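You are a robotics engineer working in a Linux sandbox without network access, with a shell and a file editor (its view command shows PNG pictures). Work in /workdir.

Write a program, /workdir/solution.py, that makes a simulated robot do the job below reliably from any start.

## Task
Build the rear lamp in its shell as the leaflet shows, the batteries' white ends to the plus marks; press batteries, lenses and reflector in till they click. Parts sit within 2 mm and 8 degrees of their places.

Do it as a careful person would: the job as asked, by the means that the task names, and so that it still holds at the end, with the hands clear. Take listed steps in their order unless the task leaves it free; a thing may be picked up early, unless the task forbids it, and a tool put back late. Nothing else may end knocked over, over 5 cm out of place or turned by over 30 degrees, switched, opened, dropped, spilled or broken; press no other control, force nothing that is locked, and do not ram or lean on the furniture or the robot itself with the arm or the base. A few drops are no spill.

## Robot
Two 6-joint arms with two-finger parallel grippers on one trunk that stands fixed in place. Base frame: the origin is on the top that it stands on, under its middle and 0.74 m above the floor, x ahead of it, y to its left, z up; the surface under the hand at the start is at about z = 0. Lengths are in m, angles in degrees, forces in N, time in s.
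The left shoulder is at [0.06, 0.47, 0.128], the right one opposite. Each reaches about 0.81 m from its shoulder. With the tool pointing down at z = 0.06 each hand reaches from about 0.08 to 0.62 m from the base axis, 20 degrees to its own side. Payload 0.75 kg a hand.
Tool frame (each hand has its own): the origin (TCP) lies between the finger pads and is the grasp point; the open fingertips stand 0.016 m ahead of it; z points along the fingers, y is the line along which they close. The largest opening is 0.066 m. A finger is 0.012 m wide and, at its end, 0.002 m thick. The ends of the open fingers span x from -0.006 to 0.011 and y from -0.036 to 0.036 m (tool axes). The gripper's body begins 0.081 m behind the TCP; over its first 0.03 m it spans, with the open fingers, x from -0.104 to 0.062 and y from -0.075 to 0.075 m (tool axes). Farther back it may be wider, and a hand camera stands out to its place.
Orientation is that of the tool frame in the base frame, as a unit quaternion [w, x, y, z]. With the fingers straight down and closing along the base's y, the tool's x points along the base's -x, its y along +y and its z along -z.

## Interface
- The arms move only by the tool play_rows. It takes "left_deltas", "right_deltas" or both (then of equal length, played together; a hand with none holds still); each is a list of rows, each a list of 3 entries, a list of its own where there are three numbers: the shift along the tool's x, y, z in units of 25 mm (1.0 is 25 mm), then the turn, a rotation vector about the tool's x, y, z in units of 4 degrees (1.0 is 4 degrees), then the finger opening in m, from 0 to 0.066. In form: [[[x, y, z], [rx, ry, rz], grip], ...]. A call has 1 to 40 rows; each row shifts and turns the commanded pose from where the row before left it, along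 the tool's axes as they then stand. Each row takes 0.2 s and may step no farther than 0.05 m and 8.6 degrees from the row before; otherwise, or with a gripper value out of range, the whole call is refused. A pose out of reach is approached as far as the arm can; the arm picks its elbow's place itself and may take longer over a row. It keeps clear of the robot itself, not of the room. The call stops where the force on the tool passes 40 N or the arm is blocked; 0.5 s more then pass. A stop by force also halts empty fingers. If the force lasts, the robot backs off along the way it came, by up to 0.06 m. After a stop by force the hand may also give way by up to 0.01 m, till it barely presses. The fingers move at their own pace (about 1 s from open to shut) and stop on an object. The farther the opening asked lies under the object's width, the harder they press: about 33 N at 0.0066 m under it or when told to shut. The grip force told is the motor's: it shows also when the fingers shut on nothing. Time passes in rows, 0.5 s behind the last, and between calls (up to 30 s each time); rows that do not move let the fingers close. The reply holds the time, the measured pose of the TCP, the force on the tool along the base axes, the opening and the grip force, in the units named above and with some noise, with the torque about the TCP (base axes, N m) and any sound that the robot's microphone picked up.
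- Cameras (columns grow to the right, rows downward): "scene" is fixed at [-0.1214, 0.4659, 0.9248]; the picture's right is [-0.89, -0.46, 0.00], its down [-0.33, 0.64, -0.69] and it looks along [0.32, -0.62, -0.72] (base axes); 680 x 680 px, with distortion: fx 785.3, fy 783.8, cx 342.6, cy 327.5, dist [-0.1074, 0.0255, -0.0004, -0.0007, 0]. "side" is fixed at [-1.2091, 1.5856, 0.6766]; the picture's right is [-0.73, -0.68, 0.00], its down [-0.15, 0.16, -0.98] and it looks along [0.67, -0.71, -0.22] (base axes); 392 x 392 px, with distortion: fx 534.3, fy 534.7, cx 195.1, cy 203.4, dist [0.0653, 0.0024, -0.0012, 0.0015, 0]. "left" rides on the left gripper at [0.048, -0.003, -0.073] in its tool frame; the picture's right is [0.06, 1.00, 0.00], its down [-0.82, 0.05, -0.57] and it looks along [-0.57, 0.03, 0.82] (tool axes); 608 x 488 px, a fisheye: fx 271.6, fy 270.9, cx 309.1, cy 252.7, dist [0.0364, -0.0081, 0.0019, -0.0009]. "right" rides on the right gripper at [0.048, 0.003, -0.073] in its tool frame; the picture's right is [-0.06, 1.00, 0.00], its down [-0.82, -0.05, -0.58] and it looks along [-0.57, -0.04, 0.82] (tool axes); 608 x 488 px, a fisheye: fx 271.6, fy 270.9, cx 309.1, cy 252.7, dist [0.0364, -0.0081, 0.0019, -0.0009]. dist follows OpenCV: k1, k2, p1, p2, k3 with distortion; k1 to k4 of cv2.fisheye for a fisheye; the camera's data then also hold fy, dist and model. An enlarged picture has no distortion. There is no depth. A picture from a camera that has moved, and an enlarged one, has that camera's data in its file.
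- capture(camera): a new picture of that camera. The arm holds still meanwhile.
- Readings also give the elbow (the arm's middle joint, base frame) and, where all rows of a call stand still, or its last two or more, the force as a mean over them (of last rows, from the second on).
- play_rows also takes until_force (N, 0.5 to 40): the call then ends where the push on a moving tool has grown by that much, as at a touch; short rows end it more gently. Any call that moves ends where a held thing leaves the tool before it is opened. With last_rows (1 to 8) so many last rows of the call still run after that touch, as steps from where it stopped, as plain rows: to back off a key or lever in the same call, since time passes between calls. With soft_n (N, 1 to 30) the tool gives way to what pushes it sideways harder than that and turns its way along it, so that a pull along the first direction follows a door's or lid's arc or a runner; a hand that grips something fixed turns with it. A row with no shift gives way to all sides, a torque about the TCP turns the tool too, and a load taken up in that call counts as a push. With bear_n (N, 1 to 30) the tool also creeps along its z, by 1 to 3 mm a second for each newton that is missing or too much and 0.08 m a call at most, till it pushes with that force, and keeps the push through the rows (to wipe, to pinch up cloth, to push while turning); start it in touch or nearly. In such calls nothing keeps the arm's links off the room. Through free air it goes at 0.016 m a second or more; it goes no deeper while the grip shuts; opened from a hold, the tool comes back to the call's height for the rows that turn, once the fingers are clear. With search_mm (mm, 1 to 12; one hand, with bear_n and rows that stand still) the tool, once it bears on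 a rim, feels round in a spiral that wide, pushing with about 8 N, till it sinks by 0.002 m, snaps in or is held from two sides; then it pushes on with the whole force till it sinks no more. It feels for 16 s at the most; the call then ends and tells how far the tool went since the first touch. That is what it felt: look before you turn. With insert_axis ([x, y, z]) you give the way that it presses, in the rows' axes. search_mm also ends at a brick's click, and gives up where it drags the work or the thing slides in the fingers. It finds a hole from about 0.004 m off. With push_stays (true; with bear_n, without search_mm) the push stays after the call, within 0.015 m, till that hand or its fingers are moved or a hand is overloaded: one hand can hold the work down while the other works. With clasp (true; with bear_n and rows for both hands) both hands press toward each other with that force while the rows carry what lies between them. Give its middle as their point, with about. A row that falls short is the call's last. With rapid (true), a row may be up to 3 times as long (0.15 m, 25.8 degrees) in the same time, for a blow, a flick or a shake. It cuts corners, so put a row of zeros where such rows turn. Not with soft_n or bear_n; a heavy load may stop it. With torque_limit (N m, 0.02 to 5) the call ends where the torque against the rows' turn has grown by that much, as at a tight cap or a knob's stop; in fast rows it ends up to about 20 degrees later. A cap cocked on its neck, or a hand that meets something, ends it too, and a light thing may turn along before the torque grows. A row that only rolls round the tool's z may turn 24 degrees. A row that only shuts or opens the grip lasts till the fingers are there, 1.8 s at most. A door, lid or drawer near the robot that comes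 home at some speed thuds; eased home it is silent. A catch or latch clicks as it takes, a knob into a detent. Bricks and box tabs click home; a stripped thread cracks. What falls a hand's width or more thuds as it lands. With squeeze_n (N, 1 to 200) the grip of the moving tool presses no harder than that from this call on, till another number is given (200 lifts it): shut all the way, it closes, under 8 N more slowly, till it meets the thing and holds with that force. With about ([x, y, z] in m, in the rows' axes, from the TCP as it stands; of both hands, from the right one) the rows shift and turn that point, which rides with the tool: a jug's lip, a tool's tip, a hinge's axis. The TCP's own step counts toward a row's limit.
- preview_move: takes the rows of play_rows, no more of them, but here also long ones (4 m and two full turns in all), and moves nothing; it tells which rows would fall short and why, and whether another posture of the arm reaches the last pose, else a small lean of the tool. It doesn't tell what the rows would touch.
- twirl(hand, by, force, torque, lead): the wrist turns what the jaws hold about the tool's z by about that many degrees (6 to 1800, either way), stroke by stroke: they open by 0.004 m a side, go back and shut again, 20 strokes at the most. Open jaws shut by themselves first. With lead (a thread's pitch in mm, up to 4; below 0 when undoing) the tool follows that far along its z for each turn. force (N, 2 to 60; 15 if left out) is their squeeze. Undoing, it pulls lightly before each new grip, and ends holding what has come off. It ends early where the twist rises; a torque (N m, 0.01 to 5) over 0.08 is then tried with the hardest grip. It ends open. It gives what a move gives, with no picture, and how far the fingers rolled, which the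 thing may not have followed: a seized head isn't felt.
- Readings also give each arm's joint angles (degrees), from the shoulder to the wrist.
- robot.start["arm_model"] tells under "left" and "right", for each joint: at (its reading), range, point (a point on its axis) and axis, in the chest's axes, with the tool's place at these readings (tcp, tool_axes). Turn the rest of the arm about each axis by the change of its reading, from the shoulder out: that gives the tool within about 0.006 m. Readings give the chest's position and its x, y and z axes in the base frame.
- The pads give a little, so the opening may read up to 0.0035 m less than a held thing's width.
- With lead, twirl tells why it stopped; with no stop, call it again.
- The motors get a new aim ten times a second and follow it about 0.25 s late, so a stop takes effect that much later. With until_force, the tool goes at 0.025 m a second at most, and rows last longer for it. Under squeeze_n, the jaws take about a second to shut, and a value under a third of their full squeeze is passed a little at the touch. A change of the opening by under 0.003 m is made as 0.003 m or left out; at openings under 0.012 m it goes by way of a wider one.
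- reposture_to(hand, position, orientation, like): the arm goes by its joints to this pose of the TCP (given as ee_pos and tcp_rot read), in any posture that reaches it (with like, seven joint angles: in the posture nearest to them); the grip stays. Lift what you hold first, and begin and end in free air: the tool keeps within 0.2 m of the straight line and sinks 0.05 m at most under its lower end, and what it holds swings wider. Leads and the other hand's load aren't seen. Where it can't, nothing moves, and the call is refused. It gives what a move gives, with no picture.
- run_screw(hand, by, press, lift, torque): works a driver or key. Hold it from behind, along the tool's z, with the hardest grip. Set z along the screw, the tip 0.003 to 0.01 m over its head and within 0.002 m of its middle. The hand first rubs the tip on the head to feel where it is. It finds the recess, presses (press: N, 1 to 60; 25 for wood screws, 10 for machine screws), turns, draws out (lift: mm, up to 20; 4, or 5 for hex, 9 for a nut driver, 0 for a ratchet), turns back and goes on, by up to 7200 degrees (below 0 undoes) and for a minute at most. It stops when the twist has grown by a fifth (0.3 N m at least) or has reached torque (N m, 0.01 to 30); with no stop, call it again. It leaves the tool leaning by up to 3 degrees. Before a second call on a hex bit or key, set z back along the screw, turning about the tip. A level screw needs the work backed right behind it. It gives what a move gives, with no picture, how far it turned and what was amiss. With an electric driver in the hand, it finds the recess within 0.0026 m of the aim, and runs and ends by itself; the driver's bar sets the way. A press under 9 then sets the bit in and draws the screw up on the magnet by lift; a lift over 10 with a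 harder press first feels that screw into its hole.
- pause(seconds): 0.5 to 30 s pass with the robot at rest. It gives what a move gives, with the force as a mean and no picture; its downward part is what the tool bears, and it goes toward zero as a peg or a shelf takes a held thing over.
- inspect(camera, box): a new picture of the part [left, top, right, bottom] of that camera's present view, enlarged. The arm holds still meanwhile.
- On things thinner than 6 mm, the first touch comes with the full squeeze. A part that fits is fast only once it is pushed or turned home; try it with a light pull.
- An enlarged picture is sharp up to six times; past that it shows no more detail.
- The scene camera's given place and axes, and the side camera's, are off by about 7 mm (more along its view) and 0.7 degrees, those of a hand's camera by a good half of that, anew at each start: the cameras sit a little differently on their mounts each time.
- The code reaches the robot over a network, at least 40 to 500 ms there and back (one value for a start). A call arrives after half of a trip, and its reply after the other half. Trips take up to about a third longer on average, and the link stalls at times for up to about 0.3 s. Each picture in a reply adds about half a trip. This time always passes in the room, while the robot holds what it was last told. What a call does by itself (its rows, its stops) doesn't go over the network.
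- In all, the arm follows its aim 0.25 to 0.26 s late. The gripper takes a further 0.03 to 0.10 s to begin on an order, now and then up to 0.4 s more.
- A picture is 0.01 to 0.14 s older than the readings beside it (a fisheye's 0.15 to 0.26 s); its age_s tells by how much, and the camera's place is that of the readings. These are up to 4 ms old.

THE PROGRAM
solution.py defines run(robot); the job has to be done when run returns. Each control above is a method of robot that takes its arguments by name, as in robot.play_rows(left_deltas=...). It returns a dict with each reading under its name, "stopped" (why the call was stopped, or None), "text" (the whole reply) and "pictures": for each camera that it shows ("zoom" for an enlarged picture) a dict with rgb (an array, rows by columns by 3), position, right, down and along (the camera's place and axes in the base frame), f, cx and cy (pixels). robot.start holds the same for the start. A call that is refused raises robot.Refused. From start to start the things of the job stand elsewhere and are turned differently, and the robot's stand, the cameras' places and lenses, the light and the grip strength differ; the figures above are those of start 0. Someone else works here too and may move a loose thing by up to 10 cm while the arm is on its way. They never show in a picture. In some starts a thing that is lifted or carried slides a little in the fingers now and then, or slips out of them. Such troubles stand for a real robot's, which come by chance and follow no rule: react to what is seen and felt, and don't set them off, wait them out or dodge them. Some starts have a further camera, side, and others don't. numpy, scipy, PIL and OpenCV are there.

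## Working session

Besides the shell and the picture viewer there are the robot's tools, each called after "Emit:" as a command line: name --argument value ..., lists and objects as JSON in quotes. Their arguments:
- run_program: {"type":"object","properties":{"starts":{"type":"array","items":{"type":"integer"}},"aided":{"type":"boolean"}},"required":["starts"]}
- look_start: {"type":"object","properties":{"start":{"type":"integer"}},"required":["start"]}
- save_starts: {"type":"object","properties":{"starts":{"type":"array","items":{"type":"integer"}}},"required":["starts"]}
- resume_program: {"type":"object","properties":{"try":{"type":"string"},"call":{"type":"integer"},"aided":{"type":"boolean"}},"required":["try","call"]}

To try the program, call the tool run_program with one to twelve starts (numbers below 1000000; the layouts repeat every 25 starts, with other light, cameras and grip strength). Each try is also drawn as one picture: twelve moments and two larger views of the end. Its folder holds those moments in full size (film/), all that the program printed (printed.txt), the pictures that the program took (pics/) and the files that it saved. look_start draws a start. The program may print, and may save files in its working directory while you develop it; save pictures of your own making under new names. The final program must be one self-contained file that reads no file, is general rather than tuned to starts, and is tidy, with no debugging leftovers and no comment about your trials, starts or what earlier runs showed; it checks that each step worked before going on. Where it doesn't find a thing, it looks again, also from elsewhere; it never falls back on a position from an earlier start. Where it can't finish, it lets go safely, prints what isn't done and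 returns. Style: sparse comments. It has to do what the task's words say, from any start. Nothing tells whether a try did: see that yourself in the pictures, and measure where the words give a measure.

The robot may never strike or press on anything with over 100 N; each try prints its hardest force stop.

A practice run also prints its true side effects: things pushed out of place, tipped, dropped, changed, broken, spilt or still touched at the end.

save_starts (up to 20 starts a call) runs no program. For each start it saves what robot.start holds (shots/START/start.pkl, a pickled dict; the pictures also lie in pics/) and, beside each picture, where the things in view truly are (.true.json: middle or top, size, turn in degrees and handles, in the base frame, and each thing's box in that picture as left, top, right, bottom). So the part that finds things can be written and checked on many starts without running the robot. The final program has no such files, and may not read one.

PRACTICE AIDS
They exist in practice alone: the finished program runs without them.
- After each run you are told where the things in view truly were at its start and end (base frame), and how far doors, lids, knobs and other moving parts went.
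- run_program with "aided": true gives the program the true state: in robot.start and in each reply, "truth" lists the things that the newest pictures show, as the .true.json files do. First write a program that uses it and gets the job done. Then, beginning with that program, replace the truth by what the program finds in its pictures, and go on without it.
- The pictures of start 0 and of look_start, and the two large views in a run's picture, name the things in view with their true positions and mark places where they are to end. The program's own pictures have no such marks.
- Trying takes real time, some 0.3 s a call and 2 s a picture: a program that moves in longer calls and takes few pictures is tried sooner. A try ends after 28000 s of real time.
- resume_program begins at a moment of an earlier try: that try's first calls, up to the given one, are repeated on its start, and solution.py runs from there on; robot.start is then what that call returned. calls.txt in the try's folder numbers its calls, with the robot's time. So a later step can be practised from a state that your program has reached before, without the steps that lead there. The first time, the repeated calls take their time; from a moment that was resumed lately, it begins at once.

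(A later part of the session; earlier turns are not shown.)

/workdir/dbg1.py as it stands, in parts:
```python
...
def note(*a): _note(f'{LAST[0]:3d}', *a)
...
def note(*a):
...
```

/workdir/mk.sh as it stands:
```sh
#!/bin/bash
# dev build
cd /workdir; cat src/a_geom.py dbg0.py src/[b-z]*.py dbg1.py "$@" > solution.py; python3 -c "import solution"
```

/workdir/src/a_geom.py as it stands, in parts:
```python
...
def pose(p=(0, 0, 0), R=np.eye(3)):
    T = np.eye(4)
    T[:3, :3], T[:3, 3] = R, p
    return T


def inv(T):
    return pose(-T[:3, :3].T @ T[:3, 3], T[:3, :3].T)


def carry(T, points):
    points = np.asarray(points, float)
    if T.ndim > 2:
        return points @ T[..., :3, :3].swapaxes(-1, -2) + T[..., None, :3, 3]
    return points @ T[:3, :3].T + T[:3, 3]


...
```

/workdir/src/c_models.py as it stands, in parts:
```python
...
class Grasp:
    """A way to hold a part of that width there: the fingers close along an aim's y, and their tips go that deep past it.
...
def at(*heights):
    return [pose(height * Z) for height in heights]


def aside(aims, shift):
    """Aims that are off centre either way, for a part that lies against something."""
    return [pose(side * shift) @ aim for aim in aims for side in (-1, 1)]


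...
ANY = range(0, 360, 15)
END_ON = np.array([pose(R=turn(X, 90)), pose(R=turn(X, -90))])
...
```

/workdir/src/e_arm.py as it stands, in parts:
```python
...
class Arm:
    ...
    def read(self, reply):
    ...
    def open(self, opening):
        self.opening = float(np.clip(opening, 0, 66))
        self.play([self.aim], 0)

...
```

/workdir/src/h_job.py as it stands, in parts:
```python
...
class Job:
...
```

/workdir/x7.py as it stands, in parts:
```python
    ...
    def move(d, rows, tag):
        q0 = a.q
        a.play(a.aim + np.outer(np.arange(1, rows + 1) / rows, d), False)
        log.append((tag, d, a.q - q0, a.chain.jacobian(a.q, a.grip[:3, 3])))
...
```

```bash
cd /workdir && cat src/h_job.py
```

```text
# ---------------------------------------------------------------- the job

class Job:
    def __init__(self, robot):
        self.robot, self.arm = robot, Arm(robot)
        self.steps = leaflet()
        self.body, self.plan = self.arm.body, Planner(self.arm, self.steps)
        self.step = self.part = self.grasp = self.held = self.shell = self.white = None

    @property
    def left(self):
        return [step for step in self.steps if not step.sure]

    # ---- the shell

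    def overview(self, point, yaw=None):
        self.arm.opening = 66
        self.plan.gaze(point, 290, -5, yaw)
        return self.arm.look(around(point, 135) * (1, 1, 0) + point[2] * Z)

    def sweep(self, wide):
        """Views of the whole bench; a wide sweep takes in more of it, and from other sides."""
        for point in np.r_[SURVEY + (25, -35), OUTSKIRTS] if wide else SURVEY:
            try:
                yield self.overview(np.r_[point, 2], -120 if wide else None)
            except Unreachable:
                pass

    def find_shell(self):
        for view in chain(self.sweep(False), self.sweep(True)):
            guess = spot_shell(view)
            if guess is not None:
                T, score = fit(FIXTURE, view, guess, doubt((4, 4, 12, 3, 3, 3)), [self.arm.fingers()], 6000)
                note('  first', score, apart(T, guess))  #D
                if score > 0.4:
                    T = facing(view, T)
                    self.white = mat_white(view, T)
                    self.body.first_seen = pose(T[:3, 3] * (1, 1, 0) + 4 * Z, turn(Z, heading(T[:3, 0])))
                    self.body.learn(self.arm.q, inv(view.camera) @ T)
                    return
        raise Trouble('the shell is not to be found')

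    def covers(self):
        """What may hide edges in the shell."""
        parts = [(p.kind.shape, self.shell @ inv(self.plan.shell) @ p.T, 0.3) for p in self.plan.fitted]
        if self.part:
            parts.append((self.part.kind.shape, self.arm.grip @ self.held, 1.0))
        return parts + [self.arm.fingers()]

    def shell_view(self):
        return self.arm.look(carry(self.plan.shell, [(42 * x, 81 * y, 5) for x, y in CORNERS]))

    def see_shell(self, spread=2.5, tilt=0.1):
        """Measures the shell from where the camera is now."""
        plan, view = self.plan, self.shell_view()
        self.shell, best = plan.shell, 0
        covers, doubts = self.covers(), doubt((spread, spread, spread, tilt, tilt, 0.4 * spread))
        for wide in (1, 3):
            T, score = fit(FIXTURE, view, plan.shell, wide * doubts, covers, 3000)
            if plan.fixed:
                T, score = fit(SHELL, view, T, doubt((0.6, 0.6, 0, 0, 0, 0.4)), covers, 600)
            note('  shell', score, untwist(inv(plan.shell) @ T))  #D
            if score > best:
                self.shell, best = T, score
            if best > 0.55:
                break
        if best < (0.43 if plan.fitted else 0.5):
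            raise Astray('the shell is not to be seen')
        if plan.fixed and best > 0.58 and norm(apart(self.shell, plan.shell)[:3]) > 4:
            plan.strayed = inv(self.body.fixture) @ self.shell
            note('TROUBLE', 'strayed')  #D
        return view

    def calibrate(self):
        """Learns the arm's true geometry from views of the shell."""
        arm, body = self.arm, self.body
        for yaw, pitch in (0, 10), (0, -15), (-60, 20), (-100, 0), (50, 25), (90, -15), (140, 10), (190, 0):
            try:
                self.plan.gaze(body.fixture[:3, 3], 170, pitch, yaw)
                view = self.see_shell(*((7, 2.8) if len(body.views) < 4 else (3, 1.2)))
                body.learn(arm.q, inv(view.camera) @ self.shell)
            except Trouble:
                continue
        if len(body.views) < 5:
            raise Trouble('the shell is not to be measured')
        self.plan.fixed = [Box(body.fixture, (x - a, y - b, 0), (x + a, y + b, top), 2) for x, y, a, b, top in BLOCKS]

    def find_fingers(self):
        """Measures where the fingers are from the camera, whose place is least sure along its view."""
        arm, body, best = self.arm, self.body, 0
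        edges, doubts = finger_edges(arm.width), doubt((4, 4, 4, 0.5, 0.5, 0.5))
        for place in (-110, 0, 90), (0, -140, 110), (0, 140, 110):
            self.plan.go(pose(carry(body.fixture, place), hand_down(0)))
            view = arm.look(around(arm.grip[:3, 3] - 15 * arm.grip[:3, 2], 45))
            guesses = [shifted(arm.grip, view.camera[:3, :3] @ d) for d in product((-3, 3), (-3, 3), (-16, -8, 0, 8, 16))]
            T, _ = max((fit(edges, view, guess, doubts, tries=4000) for guess in guesses), key=lambda found: found[1])
            T, score = fit(edges, view, T, doubts / 2)
            note('fingers', score, untwist(inv(arm.grip) @ T))  #D
            if score > best:
                body.fingers, best = inv(view.camera) @ T, score
            if best > 0.85:
                break
        if best < 0.6:
            raise Trouble('the fingers are not to be seen')

    # ---- loose parts

    def scan(self, view, kind, thorough):
        """For each spot in a view where such a part may lie: its strength and the ways that it may lie."""
        sheet = Sheet(view, self.body.fixture[2, 3] - 2 + kind.level, self.white)
        for part in self.plan.fitted:
            sheet.blank(carry(part.T, part.kind.corners))
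        if not thorough:
            sheet.blank(carry(self.plan.shell, list(product((-30, 30), (-69, 69), (0, RIM)))))
        for strength, place, yaw in spots(sheet, kind, thorough):
            if place[0] < self.plan.back - 20 * kind.long:
                rests = kind.rests if thorough else kind.rests[:1]
                ways = recognise(view, kind, rests, place, yaw, self.plan.ground(kind, place), [self.arm.fingers()])
                yield strength * (on_bare_ground(sheet, place) if kind is CUP else 1), ways

    def survey(self, missing=None):
        """Looks over the bench for the parts that are left, and thoroughly for a missing kind."""
        found = []
        for view in self.sweep(missing is not None):
            for kind in {step.kind for step in self.steps if not step.placed}:
                for strength, ways in self.scan(view, kind, kind is missing):
                    found.append(Part(kind, ways[0].T, strength * ways[0].merit))
        self.plan.loose = sift(found)
        for p in self.plan.loose: note('  saw', p.kind.name, p.middle, p.merit)  #D

    def close_up(self, part, yaw=None, pitch=10):
        self.arm.opening = 66
        self.plan.gaze(part.middle, 160 if part.kind.long else 135, 0 if yaw is None else pitch, yaw)
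        return self.arm.look(around(part.middle, max(part.high.max() + 8, 25)))

    def examine(self, guess, thorough):
        """Looks closely for a part, from more sides while it is unclear if and how it lies there."""
        kind, yaw = guess.kind, None
        for _ in range(2 if guess.merit > 0.3 else 1):
            view, yaw = self.close_up(guess, yaw), heading(-self.arm.grip[:3, 0]) + 90
            found = [ways for strength, ways in self.scan(view, kind, thorough)
                     if strength > 0.25 and norm((ways[0].middle - guess.middle)[:2]) < (35 if kind.long else 20)]
            if found:
                break
        ways, yaw = max(found, key=lambda ways: ways[0].merit, default=[])[:3], yaw - 90
        for way in ways:
            way.merit = -oddness(kind, way.T)
        for more in 60, -60, 130, -130, None:
            for way in ways:
                way.T, score = polish(kind, view, way.T, [self.arm.fingers()])
                way.merit += score - 0.47
            ways = by_merit(ways)
            note('  ways', [(round(float(w.merit), 2), w.T[:3, 2].round(1).tolist()) for w in ways[:3]])  #D
            ways = [way for way in ways if way.merit > max(ways[0].merit, 0) - 0.11]
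            if not ways or len(ways) == 1 and ways[0].merit > 0.11 or more is None:
                break
            view = self.close_up(ways[0], yaw + more)
        if ways and ways[0].merit > 0:
            return self.identify(ways[0], view) if kind.colour == 'red' else Part(kind, ways[0].T)

    def identify(self, part, view):
        """Tells the lens from the reflector, and how it lies, by where its front is. A reflector on its front shows none."""
        kind, yaw, ground = part.kind, heading(part.T[:3, 0]), self.body.fixture[2, 3] - 2
        ways = [part.T, part.T @ pose(22 * Z, turn(X, 180))]
        ways += [way.T for way in recognise(view, REFLECTOR, (Y,), part.middle, yaw, ground, [self.arm.fingers()])]
        evidence = np.zeros((len(ways), 2))
        evidence[1, 1] = 0.35
        for more, pitch in (90, 35), (-90, 35), (60, 45), (-120, 45), (None, None):
            for k, T in enumerate(ways):
                evidence[k] += marks(view, fit(kind.shape, view, T, lying_doubt(kind, T, 1.5, 2, 1), [self.arm.fingers()])[0])
            note('  marks', evidence.T.ravel(), [round(carry(T, kind.middle)[2]) for T in ways])  #D
            way, which = np.unravel_index(evidence.argmax(), evidence.shape)
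            if more is None or np.diff(np.sort(evidence, None))[-1] > (1.6 if way else 0.8):
                return Part((LENS, REFLECTOR)[which], ways[way], min(evidence.max(), 1))
            view = self.close_up(part, yaw + more, pitch)

    def find(self, kind):
        plan = self.plan
        for search in range(4):
            if search:
                self.survey(kind if search > 1 else None)
            for guess in by_merit(p for p in plan.loose if p.kind is kind and (p.merit > 0.2 or search > 1)):
                plan.loose = [p for p in plan.loose if p is not guess]
                part = self.examine(guess, search > 1 or kind is not CUP)
                if part:
                    plan.loose = [p for p in plan.loose if part.distance(p.middle) > 2] + [part]
                    if part.kind is kind:
                        return part
        raise Lost(f'the {kind.name} is not to be found')

    # ---- handling

    def see_held(self, covers=()):
        """Measures how the part sits in the fingers."""
        kind, grip = self.part.kind, self.arm.grip
        view = self.arm.look(carry(grip @ self.held, kind.middle + 1.3 * (kind.corners - kind.middle)))
        covers, best = [self.arm.fingers(), *covers], (grip @ self.held, 0)
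        doubts = {wide: doubt((1.2 * wide, 0.3, 1.2 * wide, 0.7, 2.5 * wide, 0.7), inv(self.held)) for wide in (1, 3, 8)}
        for wide in doubts:
            T, score = fit(kind.shape, view, grip @ self.held, doubts[wide], covers, 1500 * wide)
            note('  held', score, apart(inv(grip) @ T, self.held))  #D
            if score > best[1] + 0.04:
                best = T, score
        T, score = slide(kind, view, best, 1.3 * doubts[1], covers)
        if score < 0.35:
            raise Trouble(f'the {kind.name} is not to be seen in the fingers')
        self.held = inv(grip) @ T

    def descend(self, G, slack):
        """Brings the open fingers down round a part."""
        arm = self.arm
        arm.follow(arm.line(self.plan.above(G, 11)), 6)
        arm.settle(self.plan.above(G, 10), 1.2)
        arm.follow(arm.line(self.plan.above(G, 0.8)), 3)
        for _ in range(6):
            miss = apart(G, arm.grip)
            note('  at', miss, arm.force)  #D
            if abs(miss[:3] * (1, 1, 1.3)).max() < 1 or arm.force[2] > 8:
                break
            arm.nudge(G)
        if arm.grip[2, 3] - G[2, 3] > slack:
            for tip in carry(arm.grip, finger_corners(arm.width, 0).mean(1)):
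                self.plan.fixed.append(Box(pose(tip), (-2, -2, -6), (2, 2, 0), 3))
            raise Trouble('something is in the way of the fingers')

    def take(self, part, move, gap):
        arm, kind, hold, width, skew = self.arm, part.kind, move.hold, move.grasp.width, move.grasp.skew
        arm.opening, arm.clicked = width + 14, False
        self.plan.go(self.plan.above(part.T @ hold, 28))
        if kind.press and self.plan.in_shell(part):
            self.see_shell()
        view = arm.look(carry(part.T, kind.middle + 1.2 * (kind.corners - kind.middle)) + around(0 * Z, 6))
        doubts, covers = lying_doubt(kind, part.T, 2, 2, 2), [arm.fingers()]
        T, score = slide(kind, view, fit(kind.shape, view, part.T, doubts, covers, 3000), doubts, covers)
        note('  over', score, apart(T, part.T))  #D
        if score < 0.4:
            raise Trouble(f'the {kind.name} has gone')
        part.T, arm.opening = T @ pose(R=turn(Z, skew)), width + gap + 0.7 * abs(skew)
        self.descend(T @ hold, min(move.grasp.depth, 3) + 0.1)
        arm.open(0)
        note('  width', arm.width, arm.reply['right_finger_force'], apart(T @ hold, arm.grip))  #D
        if not -4 < arm.width - width < 1.5:
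            raise Trouble(f'the fingers missed the {kind.name}')
        self.plan.loose = [p for p in self.plan.loose if p is not part]
        self.part, self.grasp = part, move.grasp
        self.held = pose(R=swing((inv(arm.grip) @ T @ hold)[:3, 1], Y)) @ inv(arm.grip) @ part.T
        self.held[1, 3] -= carry(self.held, kind.middle)[1]
        if self.stuck():
            self.step.placed = True
            self.let_go()
            raise Fast(f'the {kind.name} holds fast in the shell')
        arm.follow(arm.line(self.plan.above(arm.grip, 25)), 8)
        self.see_held()

    def lower(self, goal, end, push):
        """Leads the grip down to that height over the goal, pushing no harder than that. Gives the height reached."""
        arm, patience = self.arm, 3 if push < 10 else 0
        for _ in range(30):
            off, firm = apart(arm.grip, goal)[:3], arm.force[2] > push
            note('    low', off[2], apart(arm.grip, goal)[[0, 1, 3, 4, 5]], arm.force)  #D
            patience -= firm
            if off[2] < end + 0.4 or patience < 0 or arm.clicked:
                break
            spared = np.clip(0.4 * off[:2], -0.25, 0.25)
            arm.nudge(shifted(goal, (*spared, off[2] if firm else max(off[2] - 2.5, end - 1))), 1.0)
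        return off[2]

    def push(self, goal, end):
        """Presses a part straight down, harder and harder, till it clicks or the grip is at that height over the goal."""
        arm = self.arm
        self.lower(goal, end, 10)
        for force in range(12, 45, 4):
            if arm.clicked or norm(arm.force) > 33.5 or apart(arm.grip, goal)[2] < end + 0.4:
                break
            arm.bear(force)
            note('    bear', force, apart(arm.grip, goal), arm.force)  #D

    def let_go(self):
        arm, kind = self.arm, self.part.kind
        arm.relax()
        self.part = None
        arm.open(self.grasp.width + kind.gap)
        for out in push_over(arm.grip) if abs(arm.grip[2, 1]) > 0.55 else [arm.grip @ pose(-7 * Z)]:
            arm.follow(arm.line(out), 3)
        arm.opening += 8
        arm.follow(arm.line(shifted(out, 16 * Z)), 6)

    def laying(self, T):
        """The grip that lays the held part at T, or as flat there as the hand can lean."""
        kind, middle = self.part.kind, carry(T, self.part.kind.middle)
        upright = rotvec(swing((T @ inv(self.held))[:3, 2], -Z))
        for share in np.linspace(0, 1, 9):
            leaning = pose(middle, turn(upright, share)) @ pose(-middle) @ T
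            G = shifted(leaning, Z * (kind.bottom(T) - kind.bottom(leaning))) @ inv(self.held)
            if angle(G[:3, 2], -Z) < 56 and self.plan.clearance(G) > 3 and self.body.reach(G)[1] > 0:
                return G
        raise Unreachable(f'the {kind.name} cannot be laid down')

    def put_down(self, T):
        part, self.step.placed = self.part, False
        self.doubt_inside(4)
        self.plan.go(self.plan.above(self.laying(T), 14))
        with suppress(Trouble):
            self.see_held()
        self.lower(self.laying(T), -1, 7)
        part.T, part.merit = self.arm.grip @ self.held, 2
        self.plan.loose.append(part)
        self.let_go()

    def free_places(self, part):
        fixture, room = self.body.fixture, norm(part.high - part.low) / 2 + 12
        return [spot for side in ((-70, 0, 0), (0, -130, 0), (30, 130, 0))
                for spot in free_spots(self.overview(carry(fixture, side)), fixture, self.white, min(room, 45))]

    def tip(self, part):
        """Turns a fallen part a quarter toward upright: sets it on its edge, and pushes it over."""
        roll = 90 * round(heading((part.T[2, 2], part.T[2, 1])) / 90)
        move = self.plan.best_move(part, part.T, fallen_grasp(roll), 52)
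        if np.isinf(move.cost):
            raise Unreachable(f'the {part.kind.name} is out of reach')
        places = self.free_places(part) + [np.r_[part.middle[:2], part.kind.bottom(part.T)]]
        T = self.plan.best_edge(part, move.hold, roll, places)
        self.take(part, move, 7)
        self.put_down(T)

    def restage(self, part, goal, direct, gap):
        """Lays a part down where and how it can be taken for its goal, if that beats the direct way."""
        move, after = self.plan.best_stage(part, goal, self.free_places(part))
        note('  restage', move.cost, after)  #D
        if move.cost + 1.5 < direct and after + 0.5 < direct:
            self.take(part, move, gap)
            self.put_down(move.end)
            return True
        if np.isinf(direct):
            raise Unreachable(f'the {part.kind.name} is out of reach')

    def recover(self):
        """Frees the hand after a step went wrong. What it still holds goes back to where it lay."""
        arm = self.arm
        for last in False, False, True:
            with suppress(Trouble):
                arm.relax()
                if self.part and arm.width > self.grasp.width - 6 and not (last or arm.clicked or self.stuck()):
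                    arm.follow(self.plan.rise(arm.q, 50), 4)
                    self.put_down(self.part.T)
                    return
                self.part = None
                arm.open(arm.width + 4)
                arm.follow(self.plan.rise(arm.q, 45), 6)
                return

    # ---- fitting

    def engaged(self, seat):
        """Whether the held part is on its way in, not caught on a rim and turned in the fingers."""
        kind = self.part.kind
        self.see_held([(SHELL, self.shell, 0.2)])
        off = carry(self.arm.grip @ self.held, kind.corners) - carry(self.shell @ seat, kind.corners)
        note('  engaged', np.ptp(off, axis=0), off.mean(0))  #D
        level = off[:, 2].max() < kind.entry - 2.5 or kind.colour != 'red' and np.ptp(off[:, 2]) < 3.4
        return self.arm.clicked or level and np.ptp(off[:, :2], axis=0).max() < 3.4

    def tight(self, seat):
        """Whether the shell comes along when the held part is lifted a little. If so, both are set down again."""
        arm, grip = self.arm, self.arm.grip
        arm.relax()
        arm.follow(arm.line(shifted(arm.grip, 4 * Z)), 2)
        doubts = doubt((1, 1, 2.5, 1.5, 2.5, 1))
        T, score = fit(SHELL, self.shell_view(), shifted(self.shell, 1.5 * Z), doubts, self.covers(), 4000)
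        note('  tight', score, apart(T @ seat, self.shell @ seat))  #D
        fast = arm.clicked or score > 0.45 and apart(T @ seat, self.shell @ seat)[2] > 1.6
        if fast:
            arm.follow(arm.line(shifted(grip, 0.5 * Z)), 2)
        return fast

    def stuck(self):
        """Whether the held part sits in the shell and stays there under a light pull."""
        part = Part(self.part.kind, self.arm.grip @ self.held)
        T = inv(self.shell) @ part.T
        return bool(part.kind.press) and part.kind.bottom(T) < RIM and self.plan.in_shell(part) and self.tight(T)

    def line_up(self, seat):
        """Brings the held part square over its seat, above all else. Gives the grip that seats it."""
        arm, kind = self.arm, self.part.kind
        for _ in range(4):
            self.see_shell()
            self.see_held()
            goal = self.shell @ seat @ inv(self.held)
            if np.isinf(self.plan.costs(goal)[1]):
                raise Trouble(f'the {kind.name} has turned in the fingers')
            off = apart(arm.grip, goal)
            low = off[2] < kind.hover - 3
            if low and norm(off[:2]) < 2.5 and norm(off[3:]) < 3:
                break
            if low or norm(off[:2]) > 3.5 or norm(off[3:]) > 4:
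                arm.settle(shifted(goal, kind.hover * Z), 2.5, 3)
            self.lower(goal, kind.hover - 6, 7)
        return goal

    def insert(self, seat):
        arm, kind = self.arm, self.part.kind
        self.plan.go(shifted(self.plan.shell @ seat, (kind.hover + 2) * Z) @ inv(self.held))
        for bias in (0, 0), (0, 0), (-0.6, 0), (0, -0.8), (0.6, 0), (0, 0.8):
            goal = shifted(self.line_up(seat), (*bias, 0))
            for again in kind is not LENS, kind is not LENS, False:
                if self.lower(goal, kind.entry + 1, 7) > kind.entry + 2 or norm(apart(arm.grip, goal)[:2]) < 1.1 or not again:
                    break
                arm.follow(arm.line(shifted(goal, (kind.entry + 10) * Z)), 4)
            # A deep hold of the reflector ends higher, or a finger would wedge between it and the lens.
            tips = carry(inv(self.held), FINGER_TIP)[:, 2].min()
            release = np.clip(18.8 - tips, 3, 5) if kind is REFLECTOR else kind.release
            height = self.lower(goal, max(release, 1), 7)
            if arm.clicked or height < max(kind.entry - 3.5, release + 0.5) and self.engaged(seat):
                break
            if kind.press and height < kind.entry - 0.5 and self.tight(seat):
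                break
            arm.relax()
            arm.follow(arm.line(shifted(goal, kind.hover * Z)), 4)
        else:
            raise Trouble(f'the {kind.name} does not go in')
        goal = shifted(arm.grip, -Z * apart(arm.grip, goal)[2])
        if release < 0:
            self.push(goal, -4)
        else:
            self.lower(goal, release, 7)
        self.let_go()

    def see_fitted(self, kind, seat, yaw=0):
        """The part at or near its seat, or None."""
        self.arm.opening = 66
        self.plan.gaze(carry(self.plan.shell, seat[:3, 3]), 150, 15, yaw)
        view = self.see_shell()
        if not kind.long:
            view = self.arm.look(around(carry(self.shell @ seat, kind.middle), kind.high.max() + 8))
        least, best = 0.45, None
        for wide in (1, 4):
            doubts = lying_doubt(kind, self.shell @ seat, 1.2 * wide, (1 if kind.long else 3) * wide, 2 * wide)
            T, score = fit(kind.shape, view, self.shell @ seat, doubts, self.covers() + [(SHELL, self.shell, 0.2)], 1500 * wide)
            note('  fitted', score, apart(inv(self.shell) @ T, seat), kind.name)  #D
            if score > least:
                least, best = score + 0.06, Part(kind, self.plan.shell @ inv(self.shell) @ T, score)
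        return best

    def seated(self, part, seat, height):
        """Whether a part lies square over its seat, and no higher than that."""
        if part is None:
            return False
        T, kind = inv(self.plan.shell) @ part.T, part.kind
        off = carry(T, kind.middle) - carry(seat, kind.middle)
        askew = angle(T[:3, 2], seat[:3, 2]) if kind.round else norm(apart(T, seat)[3:] * (0.6 if kind is BOARD else 1))
        return norm(off[:2]) < 1.8 and off[2] < height and askew < (4 if kind.long else 9)

    def press(self, part):
        arm, (opening, yaw) = self.arm, part.kind.press
        top = carry(part.T, part.kind.corners)[:, 2].max()
        G = pose((*part.middle[:2], top), self.plan.shell[:3, :3] @ hand_down(yaw))
        arm.opening = opening
        self.plan.go(shifted(G, 14 * Z))
        self.push(G, -10)
        arm.relax()
        arm.follow(arm.line(shifted(arm.grip, 15 * Z)), 5)

    def pat_shell(self):
        """Presses lightly on the shell's middle, in case it has been lifted and has caught in its fixture."""
        arm, G = self.arm, self.plan.shell @ pose(RIM * Z, hand_down(0))
        arm.opening = 66
        self.plan.go(shifted(G, 30 * Z))
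        clicked, arm.clicked = arm.clicked, False
        try:
            self.lower(G, 0, 9)
            arm.bear(10)
        finally:
            arm.clicked |= clicked
        arm.relax()
        arm.follow(arm.line(shifted(G, 30 * Z)), 5)

    def doubt_inside(self, count):
        """Has the first parts checked again, as long as the lens does not hide them."""
        if not any(step.placed and step.kind is LENS for step in self.steps):
            for step in self.steps[:count]:
                step.sure = False

    def bring(self, step, part):
        """Takes a part and sets it in its seat, or else lays it down where that can be done."""
        kind, goal = step.kind, self.plan.shell @ step.seat
        if kind.colour == 'red' and part.T[2, 2] < 0.7:
            self.tip(part)
            step.tries -= 1
            return
        move = self.plan.best_move(part, goal, kind.grasps[0], kind.lean)
        note(kind.name, part.middle, 'cost', move.cost, 'tilt', move.hold is not None and angle((part.T @ move.hold)[:3, 2], -Z))  #D
        in_shell = self.plan.in_shell(part)
        gap = kind.gap + 1 if in_shell else 7
        cost = np.inf if in_shell and kind.press else move.cost
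        if cost > (5.5 if step.tries > 9 else 7) and self.restage(part, goal, cost, gap):
            step.tries -= 1
            return
        self.take(part, move, gap)
        try:
            self.insert(inv(self.plan.shell) @ move.end)
        finally:
            step.placed, step.sure = True, bool(kind.press and self.arm.clicked)
            self.doubt_inside(4 if in_shell or step is self.steps[5] else kind in (CUP, BUTTON))

    def secure(self, step):
        """Checks the part in its seat and presses it till it clicks. One that sits wrongly is taken out again."""
        arm, kind, seat = self.arm, step.kind, step.seat
        step.placed, pushes = False, 2
        try:
            for yaw in np.roll((0, 70, -70), step.misses):
                part = self.see_fitted(kind, seat, yaw)
                while kind.press and pushes and not arm.clicked and self.seated(part, seat, 5):
                    self.press(part)
                    part, pushes = self.see_fitted(kind, seat, yaw), pushes - 1
                step.sure = arm.clicked if kind.press else self.seated(part, seat, 2)
                if step.sure or not pushes:
                    break
        finally:
            step.placed = True
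        if not step.sure:
            note('TROUBLE', kind.name, 'did not seat')  #D
            step.placed, step.tries = False, step.tries - 1
            try:
                if part:
                    self.bring(step, part)
            except Fast:
                step.sure = not pushes and self.seated(part, seat, 2)
        elif kind is BOARD:
            for later, (_, seat) in zip(self.steps[1:], ON_BOARD):
                later.seat = pose((*carry(inv(self.plan.shell) @ part.T, seat[:3, 3])[:2], later.seat[2, 3]))

    def build(self):
        park_left(self.robot)
        self.find_shell()
        self.calibrate()
        self.find_fingers()
        self.survey()
        while self.left:
            step = self.step = self.left[0]
            if step.tries < 1:
                raise Trouble(f'the {step.kind.name} cannot be fitted')
            try:
                if step.placed:
                    self.secure(step)
                else:
                    self.bring(step, self.find(step.kind))
            except Lost:
                raise
            except Trouble as trouble:
                note('TROUBLE', trouble)  #D
                print(f'Trying again: {trouble}.')
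                step.tries -= 1
                self.recover()
                if isinstance(trouble, Astray):
                    step.misses += 1
                    with suppress(Trouble):
                        self.pat_shell()

    def withdraw(self):
        self.arm.opening = 66
        self.plan.go(pose(np.r_[MIDDLE - (0, 120), 200], hand_down(0)))


def run(robot):
    job = Job(robot)
    try:
        job.build()
        print('The rear lamp is built.')
    except (Trouble, robot.Refused) as trouble:
        print(f'Stopped: {trouble}. Not fitted: {", ".join(step.kind.name for step in job.left)}.')
        job.recover()
    with suppress(Trouble):
        job.withdraw()
    finish(job)  #D
```

```bash
cd /workdir && ls runs/083_start284/pics | sed -n 18,26p; sed -n 150,260p src/c_models.py
```

```text
012_zoom.png
015_zoom.json
015_zoom.png
017_zoom.json
017_zoom.png
020_zoom.json
020_zoom.png
022_zoom.json
022_zoom.png
@dataclass(eq=False)
class Kind:
    """A kind of part: its looks, how it lies, how it is held and how it goes in."""
    name: str
    shape: Shape
    size: tuple           # half its length and width, its lowest and highest z
    colour: str           # None for a mirror
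    patch: tuple          # half sizes of its coloured patch from above
    fold: int             # the turn about z after which it is the same
    rests: tuple          # directions that may point up as it lies, the usual one first
    grasps: tuple         # the first is for fitting it, others only for taking it to a better place
    lean: float           # how far the hand may lean when it puts the part in
    entry: float          # how far above its seat it begins to engage
    hover: float = 21     # how far above its seat it is clear of all the other parts
    release: float = 0    # how far above its seat it is let go; below zero the fingers push it home
    press: tuple = None   # for a part that clicks: finger opening and turn to press on its top
    gap: float = 4.5      # how far the fingers can open in the shell

    def __post_init__(self):
        x, y, low, high = self.size
        self.low, self.high = np.array([-x, -y, low]), np.array([x, y, high])
        self.middle, self.round, self.long = (self.low + self.high) / 2, self.fold < 90, x > 40
        self.corners = np.array(list(product(*zip(self.low, self.high))))
        self.level = 0.8 * np.ptp(self.corners @ self.rests[0])

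    def bottom(self, T):
        if self.round:
            return carry(T, [self.low[2] * Z, self.high[2] * Z])[:, 2].min() - self.high[0] * norm(T[:2, 2])
        return carry(T, self.corners)[:, 2].min()


def at(*heights):
    return [pose(height * Z) for height in heights]


def aside(aims, shift):
    """Aims that are off centre either way, for a part that lies against something."""
    return [pose(side * shift) @ aim for aim in aims for side in (-1, 1)]


def fallen_grasp(roll):
    """A shallow hold from above, of a lens or reflector that lies rolled onto its side or back."""
    width, height = (22, 8) if roll % 180 else (23.6, 6)
    aims = [pose(11 * Z, turn(X, -roll)) @ pose((x, 0, height), turn(Z, spin))
            for spin in (0, 180) for x in (0, -20, 20, -40, 40)]
    return Grasp(width, (0,), aims, 3, (0, 0.7, 0.7, 1.2, 1.2) * 2)


ANY = range(0, 360, 15)
END_ON = np.array([pose(R=turn(X, 90)), pose(R=turn(X, -90))])
FETCHING = (Grasp(23.6, (0, 180), [pose((x, 0, 16)) for x in (-20, 20, -40, 40)], 5, (0.7, 0.7, 1.2, 1.2)),
            *(Grasp(23.6, (0, 180), at(16), 5, 2.5, skew) for skew in (-40, 40)))

BOARD = Kind('circuit board', board_shape(), (49, 8.5, 0, 9), 'green', (49, 8), 360, (Z,),
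             (Grasp(11.8, (0, 90, 180, 270), at(6), 2),), lean=20, entry=7)
CUP = Kind('mirror cup', cup_shape(), (7.8, 7.8, 0, 10), None, (7, 7), 15, (Z, X, -Z),
           (Grasp(15.6, ANY, at(6.8), 3), Grasp(10, ANY, pose(5 * Z) @ END_ON, 2, 2.5)), lean=50, entry=7.5)
BUTTON = Kind('button', button_shape(), (5.8, 5.8, 0, 12), 'yellow', (5, 5), 15, (Z, X, -Z),
              (Grasp(11.6, ANY, at(7.5), 3), Grasp(12, ANY, pose(6 * Z) @ END_ON, 2, 2.5),
               Grasp(12, ANY, aside(pose(6 * Z) @ END_ON, 2.5 * X), 2, 3)), lean=50, entry=4.5)
BATTERY = Kind('battery', battery_shape(), (5.2, 5.2, -22, 22), 'green', (16, 5), 15, (X,),
               (Grasp(10.3, ANY, at(0, -5.5, 5.5), 2.5, (0, 1.2, 1.2)), Grasp(10.3, ANY, at(-11, 11), 2.5, 1),
                Grasp(44.3, ANY, END_ON, 2.5, 1.3), Grasp(44.3, ANY, aside(END_ON, 3 * X), 2.5, 2),
                Grasp(10.3, ANY, aside(at(-16, 0, 16), 2.5 * Y), 2.5, 2.3)), lean=20, entry=8, release=-2, press=(16, 0))
LENS = Kind('lamp lens', lens_shape(), (54.5, 11.8, 0, 22), 'red', (54, 12), 180, (Z,),
            (Grasp(23.6, (0, 180), at(17), 5), *FETCHING), lean=20, entry=8, hover=35, release=-2, press=(50, 0))
REFLECTOR = Kind('reflector', reflector_shape(), (54.5, 11.8, 0, 22), 'red', (54, 12), 180, (Z,),
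                 (Grasp(23.6, (0, 180), at(18.5), 3), *FETCHING), lean=20, entry=9, hover=31, release=3, press=(50, 0), gap=2.4)
SIDE = Kind('side lens', side_lens_shape(), (19.6, 3.2, -11, 11), 'orange', (19, 11), 180, (Y, Z, -Z),
            (Grasp(39.3, (90, 270), at(4.3), 2.5), Grasp(22, (0, 180), END_ON, 2.5, 0.7)),
            lean=50, entry=8.5, hover=31, release=1.5, press=(14, 90))
KINDS = LENS, REFLECTOR, BOARD, SIDE, BATTERY, BUTTON, CUP
SHELL, FIXTURE = shell_shape(0), shell_shape(1)
# The blocks on the mat, from the fixture's middle: x, y, half length, half width and height.
BLOCKS = ([(-19.5, y, 15, 2, 6) for y in (119, 131, 169, 181)] + [(-107.5, y, 12, 3, 8) for y in (101, 156.3)]
          + [(x, y, 10, 2.5, 8) for x in (-68, -112) for y in (-129.5, -159.5)]
          + [(26.5 * x, 62.5 * y, 14.5, 17.5, 6) for x, y in CORNERS])

BOARD_SEAT = pose((POCKET, 0, 7.6), turn(Z, 90))
ON_BOARD = [(CUP, pose((-LED, 0, 1.6))), (CUP, pose((LED, 0, 1.6))), (BUTTON, pose((0, 0, 8.5)))]


@dataclass(eq=False)
class Step:
    kind: Kind
    seat: np.ndarray      # in the shell's frame
    placed: bool = False  # a part has been left there
    sure: bool = False    # and has been seen or heard to sit right
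    tries: int = 10
    misses: int = 0       # how often the shell was not seen


def leaflet():
    return [Step(BOARD, BOARD_SEAT), *(Step(kind, BOARD_SEAT @ seat) for kind, seat in ON_BOARD),
            *(Step(BATTERY, pose((-POCKET, side * 24.5, 11.5), turn(X, 90))) for side in (-1, 1)),
            Step(LENS, pose((POCKET, 0, 2.7), turn(Z, 90))), Step(REFLECTOR, pose((-POCKET, 0, 2.7), turn(Z, 90))),
            *(Step(SIDE, pose((0, side * 61.6, 13.6))) for side in (-1, 1))]
```

```bash
cd /workdir && sed -n 120,150p src/c_models.py; cat x23.py; grep -n "CASE\|TAKE\|TROUBLE\|SETUP" runs/083_start280/log.txt | cut -c1-200 | head -60
```

```text
def lens_shape():
    s, _ = prism(2, ((54.6, 11.8, 0, 0.5), (54.3, 11.57, 20.6, 1), (52.9, 10.15, 22, 0.3)), 2)
    s.circle((0, 0, 22), 6.5, 2)
    return s


def reflector_shape():
    return prism(2, ((54.5, 11.75, 0, 0.5), (54.15, 11.45, 20.4, 1), (52.5, 9.85, 22, 0.4)), 2)[0]


def side_lens_shape():
    """The narrower chamfer is the lead-in at the foot."""
    s, rings = prism(1.2, ((18.73, 2.27, -11, 1), (19.65, 3.2, -9.8, 1), (19.65, 3.2, 9.53, 1), (18.45, 1.98, 11, 1)))
    for a, b in zip(rings[:-1].reshape(-1, 3), rings[1:].reshape(-1, 3)):
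        s.line(a, b)
    return s


class Grasp:
    """A way to hold a part of that width there: the fingers close along an aim's y, and their tips go that deep past it.
    The hand may pitch freely, and take any of the spins about the part's z. Fingers that close askew turn the part."""

    def __init__(self, width, spins, aims, depth, costs=0, skew=0):
        self.width, self.spins, self.depth, self.skew = width, np.array(spins), depth, skew
        holds = np.array([aim @ pose(R=hand_down(0, pitch)) @ pose(depth * Z) for aim in aims for pitch in PITCHES])
        self.holds = np.array([pose(R=turn(Z, spin)) @ holds for spin in spins])
        self.costs = np.repeat(costs + np.zeros(len(aims)), len(PITCHES))


@dataclass(eq=False)


_build, _run = Job.build, run
def build(self):
    self.find_shell(); self.calibrate(); self.find_fingers()
    for step in self.steps[:5]: step.placed = step.sure = True
    self.find_shell = self.calibrate = self.find_fingers = lambda: None
    _build(self)
Job.build = build
Job.left = property(lambda self: [s for s in self.steps[:6] if not s.sure])
_take = Job.take
def take(self, part, move, gap):
    note('TAKE', part.kind.name, part.kind.grasps.index(move.grasp) if move.grasp in part.kind.grasps else -1, 'cost', move.cost, 'at', carry(inv(self.plan.shell), part.middle), 'grip', (inv(self.plan.shell) @ part.T @ move.hold)[:3, 1:].T.ravel())
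    _take(self, part, move, gap)
Job.take = take
def run(robot):
    robot.start['pictures'] = robot.capture(camera='right')['pictures']
    _run(robot)
57: 19 TAKE battery 0 cost 0.14 at [-90.49 -70.88   3.99] axis [ 0.37 -0.93  0.04] grip [  0.02  -0.04  -1.   -90.45 -70.97   1.49]
84: 22 CASE battery -29 0
91: 23 TAKE battery 3 cost 4.93 at [-34.12   1.32   4.32] axis [-0.   -1.    0.05] grip [  0.26  -0.05  -0.96 -36.47   1.21   1.91]
113: 28 TAKE battery 0 cost 13.57 at [-89.1  -30.13   3.11] axis [-1.    0.    0.08] grip [  0.27  -0.    -0.96 -88.44 -30.13   0.7 ]
132: 31 CASE battery -29 20
142: 34 TAKE battery 3 cost 14.64 at [-33.91  20.81   4.7 ] axis [-0.    1.    0.04] grip [ -0.     0.04  -1.   -34.69  20.8    5.1 ]
145: 35 TROUBLE something is in the way of the fingers
153: 37 TAKE battery 4 cost 26.08 at [-33.35  21.02   3.04] axis [-0.01  1.    0.07] grip [ -0.     0.07  -1.   -36.04  37.13   1.72]
156: 38 TROUBLE something is in the way of the fingers
165: 40 TAKE battery 4 cost 20.81 at [-34.3   20.67   4.83] axis [-0.02  1.    0.02] grip [ -0.     0.02  -1.   -36.8   20.69   2.33]
168: 41 TROUBLE something is in the way of the fingers
176: 42 TAKE battery 3 cost 19.18 at [-33.71  20.71   5.  ] axis [-0.    1.    0.06] grip [  0.17   0.06  -0.98 -35.87  20.76   4.04]
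179: 43 TROUBLE something is in the way of the fingers
188: 46 TAKE battery 4 cost 28.34 at [-34.25  21.59   2.18] axis [0.01 0.99 0.11] grip [  0.26   0.01  -0.97 -36.23   5.81  -2.58]
191: 47 TROUBLE something is in the way of the fingers
198: 48 TAKE battery 4 cost 30.81 at [-34.07  21.07   5.6 ] axis [-0.    1.    0.06] grip [ -0.     0.06  -1.   -36.58  37.19   4.1 ]
201: 49 TROUBLE something is in the way of the fingers
204: 50 TAKE battery 0 cost 35.41 at [-33.75  20.88   5.17] axis [-0.    1.    0.06] grip [ -0.26  -0.03  -0.97 -34.39  20.8    2.76]
207: 51 SETUP FAILED something is in the way of the fingers
212: 54 TAKE battery 0 cost 32.92 at [-34.38  20.87   5.34] axis [0.01 1.   0.05] grip [ -0.26  -0.04  -0.96 -35.03  20.77   2.93]
215: 55 SETUP FAILED something is in the way of the fingers
219: 57 TAKE battery 0 cost 29.80 at [-35.05  20.75   3.09] axis [0.02 1.   0.08] grip [ -0.    -0.01  -1.   -35.06  20.73   0.59]
224: 58 SETUP FAILED the fingers missed the battery
229: 61 TAKE battery 0 cost 32.25 at [-34.84  20.75   3.58] axis [-0.03  1.    0.06] grip [ -0.     0.06  -1.   -34.84  20.91   1.09]
234: 62 SETUP FAILED the fingers missed the battery
255: 63 TAKE mirror cup 0 cost 3.23 at [-195.22 -166.11    0.76] axis [0.01 0.   1.  ] grip [  -0.22   -0.37   -0.9  -195.87 -167.21   -0.15]
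280: 67 TAKE mirror cup 0 cost 5.78 at [-91.08 -30.95   4.8 ] axis [-0.  0.  1.] grip [  0.66  -0.39  -0.64 -89.09 -32.1    4.67]
299: 70 CASE mirror cup -29 0
304: 72 TAKE mirror cup 0 cost 0.00 at [  24.69 -148.83    4.92] axis [-0.  0.  1.] grip [   0.     -0.     -1.     24.7  -148.83    3.72]
332: 76 TAKE mirror cup 0 cost 12.28 at [-86.39  19.77   5.96] axis [-0.06 -0.13  0.99] grip [  0.05  -0.61  -0.79 -86.35  17.71   5.38]
354: 79 CASE mirror cup 29 10
476:107 TAKE mirror cup 0 cost 0.19 at [ 62.81 -31.     5.02] axis [ 0.   -0.97 -0.25] grip [ -0.01   0.17  -0.99  62.78 -32.23   1.61]
478:108 TROUBLE the mirror cup has gone
573:140 TAKE mirror cup 0 cost 0.46 at [ 59.91 -30.69   4.57] axis [ 0.   -0.97 -0.25] grip [ -0.     0.17  -0.99  59.91 -31.94   1.16]
575:141 TROUBLE the mirror cup has gone
712:172 TAKE mirror cup 0 cost 0.54 at [ 62.75 -30.56   4.53] axis [ 0.   -0.97 -0.25] grip [ -0.01   0.17  -0.99  62.72 -31.8    1.12]
714:173 TROUBLE the mirror cup has gone
828:204 TAKE mirror cup 0 cost 0.04 at [60.54 36.7   1.05] axis [ 0.99 -0.   -0.14] grip [-0.05  0.   -1.   62.17 36.7  -2.2 ]
830:205 TROUBLE the mirror cup has gone
935:239 TAKE mirror cup 0 cost 4.73 at [60.02 37.35  0.87] axis [ 0.98 -0.    0.21] grip [-0.47  0.   -0.88 60.38 37.36 -1.4 ]
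937:240 TROUBLE the mirror cup has gone
1043:275 TAKE mirror cup 0 cost 4.74 at [60.04 37.42  0.76] axis [ 0.98 -0.    0.21] grip [-0.47  0.   -0.88 60.4  37.42 -1.51]
1045:276 TROUBLE the mirror cup has gone
1048:277 TAKE button 0 cost 6.05 at [94.67 53.14  4.44] axis [ 0. -0.  1.] grip [-0.    0.77 -0.64 94.68 55.44  4.02]
1069:280 CASE button -29 0
1078:282 TAKE button 2 cost 7.85 at [-44.48   3.36   6.01] axis [ 0.02 -1.    0.01] grip [  0.09  -0.01  -1.   -46.81   3.29   4.02]
1081:283 TROUBLE something is in the way of the fingers
1090:284 TAKE button 2 cost 11.81 at [-44.73   3.51   5.38] axis [ 0.04 -1.    0.02] grip [  0.21  -0.01  -0.98 -46.81   3.4    3.34]
1093:285 TROUBLE something is in the way of the fingers
1102:286 TAKE button 2 cost 14.57 at [-44.91   3.65   4.81] axis [ 0.03 -1.   -0.  ] grip [  0.73   0.02  -0.69 -44.77   3.66   5.56]
1105:287 TROUBLE something is in the way of the fingers
1114:289 TAKE button 0 cost 16.67 at [-44.62   3.85   5.51] axis [ 0.04 -1.   -0.08] grip [ -0.26   0.06  -0.96 -45.33   2.54   2.51]
1117:290 TROUBLE something is in the way of the fingers
1125:292 TAKE button 2 cost 16.07 at [-50.28   3.84   5.17] axis [ 0.02 -1.    0.  ] grip [  0.5    0.01  -0.87 -51.69   3.8    2.79]
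1146:297 TAKE button 0 cost 0.33 at [-95.18 -81.1    5.03] axis [-0.5   0.86  0.06] grip [  0.01  -0.02  -1.   -95.89 -79.87   2.12]
1162:300 CASE button 29 -15
1174:304 TAKE button 2 cost 6.38 at [ 34.87 -15.6    5.71] axis [ 0.01 -1.   -0.02] grip [ -0.16   0.02  -0.99  36.96 -15.55   4.42]
```

```bash
cd /workdir && python3 - <<'E'
import re
p='src/c_models.py'
s=open(p).read()
a=s.index('def aside(aims, shift):'); b=s.index('def fallen_grasp')
s=s[:a]+'''def by_the_ends(length, middle, depth, cost):
    """Holds of a round part that lies on its side. Those off centre are for one that lies against something."""
    aims = [pose((x, 0, middle)) @ aim for x in (0, 3, 5) for aim in END_ON]
    return Grasp(length, ANY, aims, depth, cost + np.repeat((0, 0.7, 1.7), 2))


'''+s[b:]
s=s.replace("Grasp(10, ANY, pose(5 * Z) @ END_ON, 2, 2.5))","by_the_ends(10, 5, 2, 2.5))")
s=s.replace("""Grasp(12, ANY, pose(6 * Z) @ END_ON, 2, 2.5),
               Grasp(12, ANY, aside(pose(6 * Z) @ END_ON, 2.5 * X), 2, 3))""","by_the_ends(12, 6, 2, 2.5))")
s=s.replace("""Grasp(44.3, ANY, END_ON, 2.5, 1.3), Grasp(44.3, ANY, aside(END_ON, 3 * X), 2.5, 2),
                Grasp(10.3, ANY, aside(at(-16, 0, 16), 2.5 * Y), 2.5, 2.3))""","by_the_ends(44.3, 0, 2.5, 1.3))")
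open(p,'w').write(s)
E
diff old/src_1310/c_models.py src/c_models.py; grep -n "PITCHES =\|^RIM\|RIM =\|RIM," src/*.py | head; grep -n "zoom\|inspect" runs/083_start280/calls.txt | sed -n 29,36p | cut -c1-120
```

```text
184a185,190
> def by_the_ends(length, middle, depth, cost):
>     """Holds of a round part that lies on its side. Those off centre are for one that lies against something."""
>     aims = [pose((x, 0, middle)) @ aim for x in (0, 3, 5) for aim in END_ON]
>     return Grasp(length, ANY, aims, depth, cost + np.repeat((0, 0.7, 1.7), 2))
> 
> 
201c207
<            (Grasp(15.6, ANY, at(6.8), 3),), lean=50, entry=7.5)
---
>            (Grasp(15.6, ANY, at(6.8), 3), by_the_ends(10, 5, 2, 2.5)), lean=50, entry=7.5)
203c209
<               (Grasp(11.6, ANY, at(7.5), 3), Grasp(12, ANY, pose(6 * Z) @ END_ON, 2, 2.5)), lean=50, entry=4.5)
---
>               (Grasp(11.6, ANY, at(7.5), 3), by_the_ends(12, 6, 2, 2.5)), lean=50, entry=4.5)
206c212
<                 Grasp(44.3, ANY, END_ON, 2.5, 1.3)), lean=20, entry=8, release=-2, press=(16, 0))
---
>                 by_the_ends(44.3, 0, 2.5, 1.3)), lean=20, entry=8, release=-2, press=(16, 0))
src/a_geom.py:47:PITCHES = np.arange(-180, 180, 5)
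src/c_models.py:5:RIM, FLOOR, POCKET, LED = 10.0, 2.3, 13.75, 22.0
96:96 287.7 s inspect
108:108 311.9 s inspect
110:110 317.2 s inspect
114:114 326.0 s inspect
121:121 338.4 s inspect
123:123 343.9 s inspect
149:149 405.8 s inspect
151:151 410.9 s inspect
```

```bash
cd /workdir && python3 - <<'E'
p='src/c_models.py'
s=open(p).read()
s=s.replace("(Grasp(15.6, ANY, at(6.8), 3), by_the_ends(10, 5, 2, 2.5))","(Grasp(15.6, ANY, at(6.8), 3),)")
open(p,'w').write(s)
E
sed -n 120,165p runs/083_start280/calls.txt | cut -c1-60 | tr '\n' ';'; echo; sed -n 113,146p runs/083_start280/log.txt | cut -c1-120; head -3 runs/083_start280/calls.txt
```

```text
120 337.9 s play_rows;121 338.4 s inspect;122 343.4 s play_rows;123 343.9 s inspect;124 346.5 s play_rows;125 348.7 s play_rows;126 350.8 s play_rows;127 352.9 s play_rows;128 355.1 s play_rows;129 356.9 s play_rows;130 358.6 s play_rows;131 360.3 s play_rows;132 362.3 s play_rows;133 364.0 s play_rows;134 366.4 s play_rows;135 368.3 s play_rows;136 373.3 s play_rows;137 376.1 s play_rows;138 377.8 s play_rows;139 379.8 s play_rows;140 381.7 s play_rows;141 383.7 s play_rows;142 385.4 s play_rows;143 387.1 s play_rows;144 396.2 s play_rows;145 397.4 s play_rows;146 400.3 s play_rows;147 403.1 s play_rows;148 405.3 s play_rows;149 405.8 s inspect;150 410.4 s play_rows;151 410.9 s inspect;152 417.1 s play_rows;153 417.5 s inspect;154 418.8 s preview_move;155 421.7 s play_rows;156 422.1 s inspect;157 425.3 s play_rows;158 425.8 s inspect;159 429.7 s play_rows;160 430.2 s inspect;161 437.7 s preview_move;162 441.5 s preview_move;163 452.3 s preview_move;164 483.3 s play_rows;165 483.7 s inspect;
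 28 TAKE battery 0 cost 13.57 at [-89.1  -30.13   3.11] axis [-1.    0.    0.08] grip [  0.27  -0.    -0.96 -88.44 -30.1
 29   over 0.66 [ 0.61 -0.3   1.57 -0.06 -3.56 -0.7 ]
 29   at [ 0.27  0.63 -0.02  0.2  -0.2   0.09] [0.3 1.2 3.9]
 29   width 9.20 32.90 [-0.25  1.01  0.07  0.17 -0.01  0.28]
 30   held 0.63 [-0.06 -0.04  0.38  0.08 -0.58  0.26]
 30   held 0.63 [-0.07 -0.04  0.4   0.08 -0.59  0.26]
 30   held 0.63 [-0.07 -0.04  0.4   0.08 -0.59  0.26]
 31   held 0.74 [ 0.14  0.07 -0.34 -0.07  0.34 -0.25]
 31   held 0.74 [ 0.15  0.07 -0.35 -0.07  0.35 -0.25]
 31   held 0.74 [ 0.15  0.07 -0.35 -0.07  0.35 -0.25]
 31     low 13.17 [-0.57  2.25 -0.12 -0.06  0.79] [0.5 1.7 2.8]
 31     low 11.10 [ 0.32  1.28  0.12 -0.07  0.18] [1.1 1.  3.3]
 31     low 8.01 [-0.6  -0.28 -0.16  0.17  0.19] [0.9 1.9 3.9]
 31     low 5.81 [-0.2  -0.27 -0.11  0.04 -0.18] [0.2 1.4 3.2]
 31     low 3.22 [-0.12 -0.82 -0.18  0.07 -0.27] [0.5 1.9 2.4]
 31     low 2.64 [-0.23 -0.57 -0.06  0.14  0.05] [1.1 1.7 8.7]
 31     low 2.54 [-0.21 -0.57 -0.05  0.1   0.1 ] [0.5 0.2 8.5]
 31     low 2.54 [-0.11 -0.57 -0.05  0.09  0.09] [-0.6  0.1  9. ]
 31     low 2.55 [-0.1  -0.55 -0.03  0.07  0.1 ] [0.4 0.  9.7]
 31 CASE battery -29 20
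 32   ways [(0.13, [-0.0, 1.0, 0.1]), (0.06, [0.0, -1.0, -0.1])]
 33   ways [(0.17, [-0.0, 1.0, 0.1]), (0.08, [0.0, -1.0, -0.0])]
 34   ways [(0.37, [-0.0, 1.0, 0.0]), (0.15, [0.0, -1.0, -0.0])]
 34   preview [ 41.92  20.13 105.6   12.75  67.51 124.87] every row is in reach
 34 DIRECT 38.67
 34   preview [ 43.07  21.22 103.7   12.91  68.1  126.07] every row is in reach
 34   preview [ 70.55  11.79 133.76 -74.14  45.68 132.31] every row is in reach
 34   preview [ 47.74  13.52 113.72   1.8   53.61  46.39] every row is in reach
 34   restage 14.64 0.00
 34 TAKE battery 3 cost 14.64 at [-33.91  20.81   4.7 ] axis [-0.    1.    0.04] grip [ -0.     0.04  -1.   -34.69  20.8
 35   over 0.61 [-0.28 -0.07 -0.35  1.27  0.    0.2 ]
 35   at [-0.77 -0.15 -7.39 -0.19 -0.03  0.43] [-3.4 -3.3 19.8]
 35 TROUBLE something is in the way of the fingers
 36   ways [(0.16, [-0.0, 1.0, 0.1]), (0.06, [0.0, -1.0, -0.0])]
1 2.9 s play_rows
2 3.3 s inspect
3 6.6 s play_rows
```

```bash
cd /workdir && cat > x25.py <<'E'


_build, _run = Job.build, run
Job.left = property(lambda self: [s for s in self.steps[4:6] if not s.sure])
_take = Job.take
def take(self, part, move, gap):
    note('TAKE', part.kind.name, part.kind.grasps.index(move.grasp) if move.grasp in part.kind.grasps else -1, 'cost', move.cost, 'at', carry(inv(self.plan.shell), part.middle), 'grip', (inv(self.plan.shell) @ part.T @ move.hold)[:3, 1:].T.ravel())
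    _take(self, part, move, gap)
Job.take = take
def run(robot):
    robot.start['pictures'] = robot.capture(camera='right')['pictures']
    _run(robot)
E
./mk.sh x25.py
```

```text
(no output)
```

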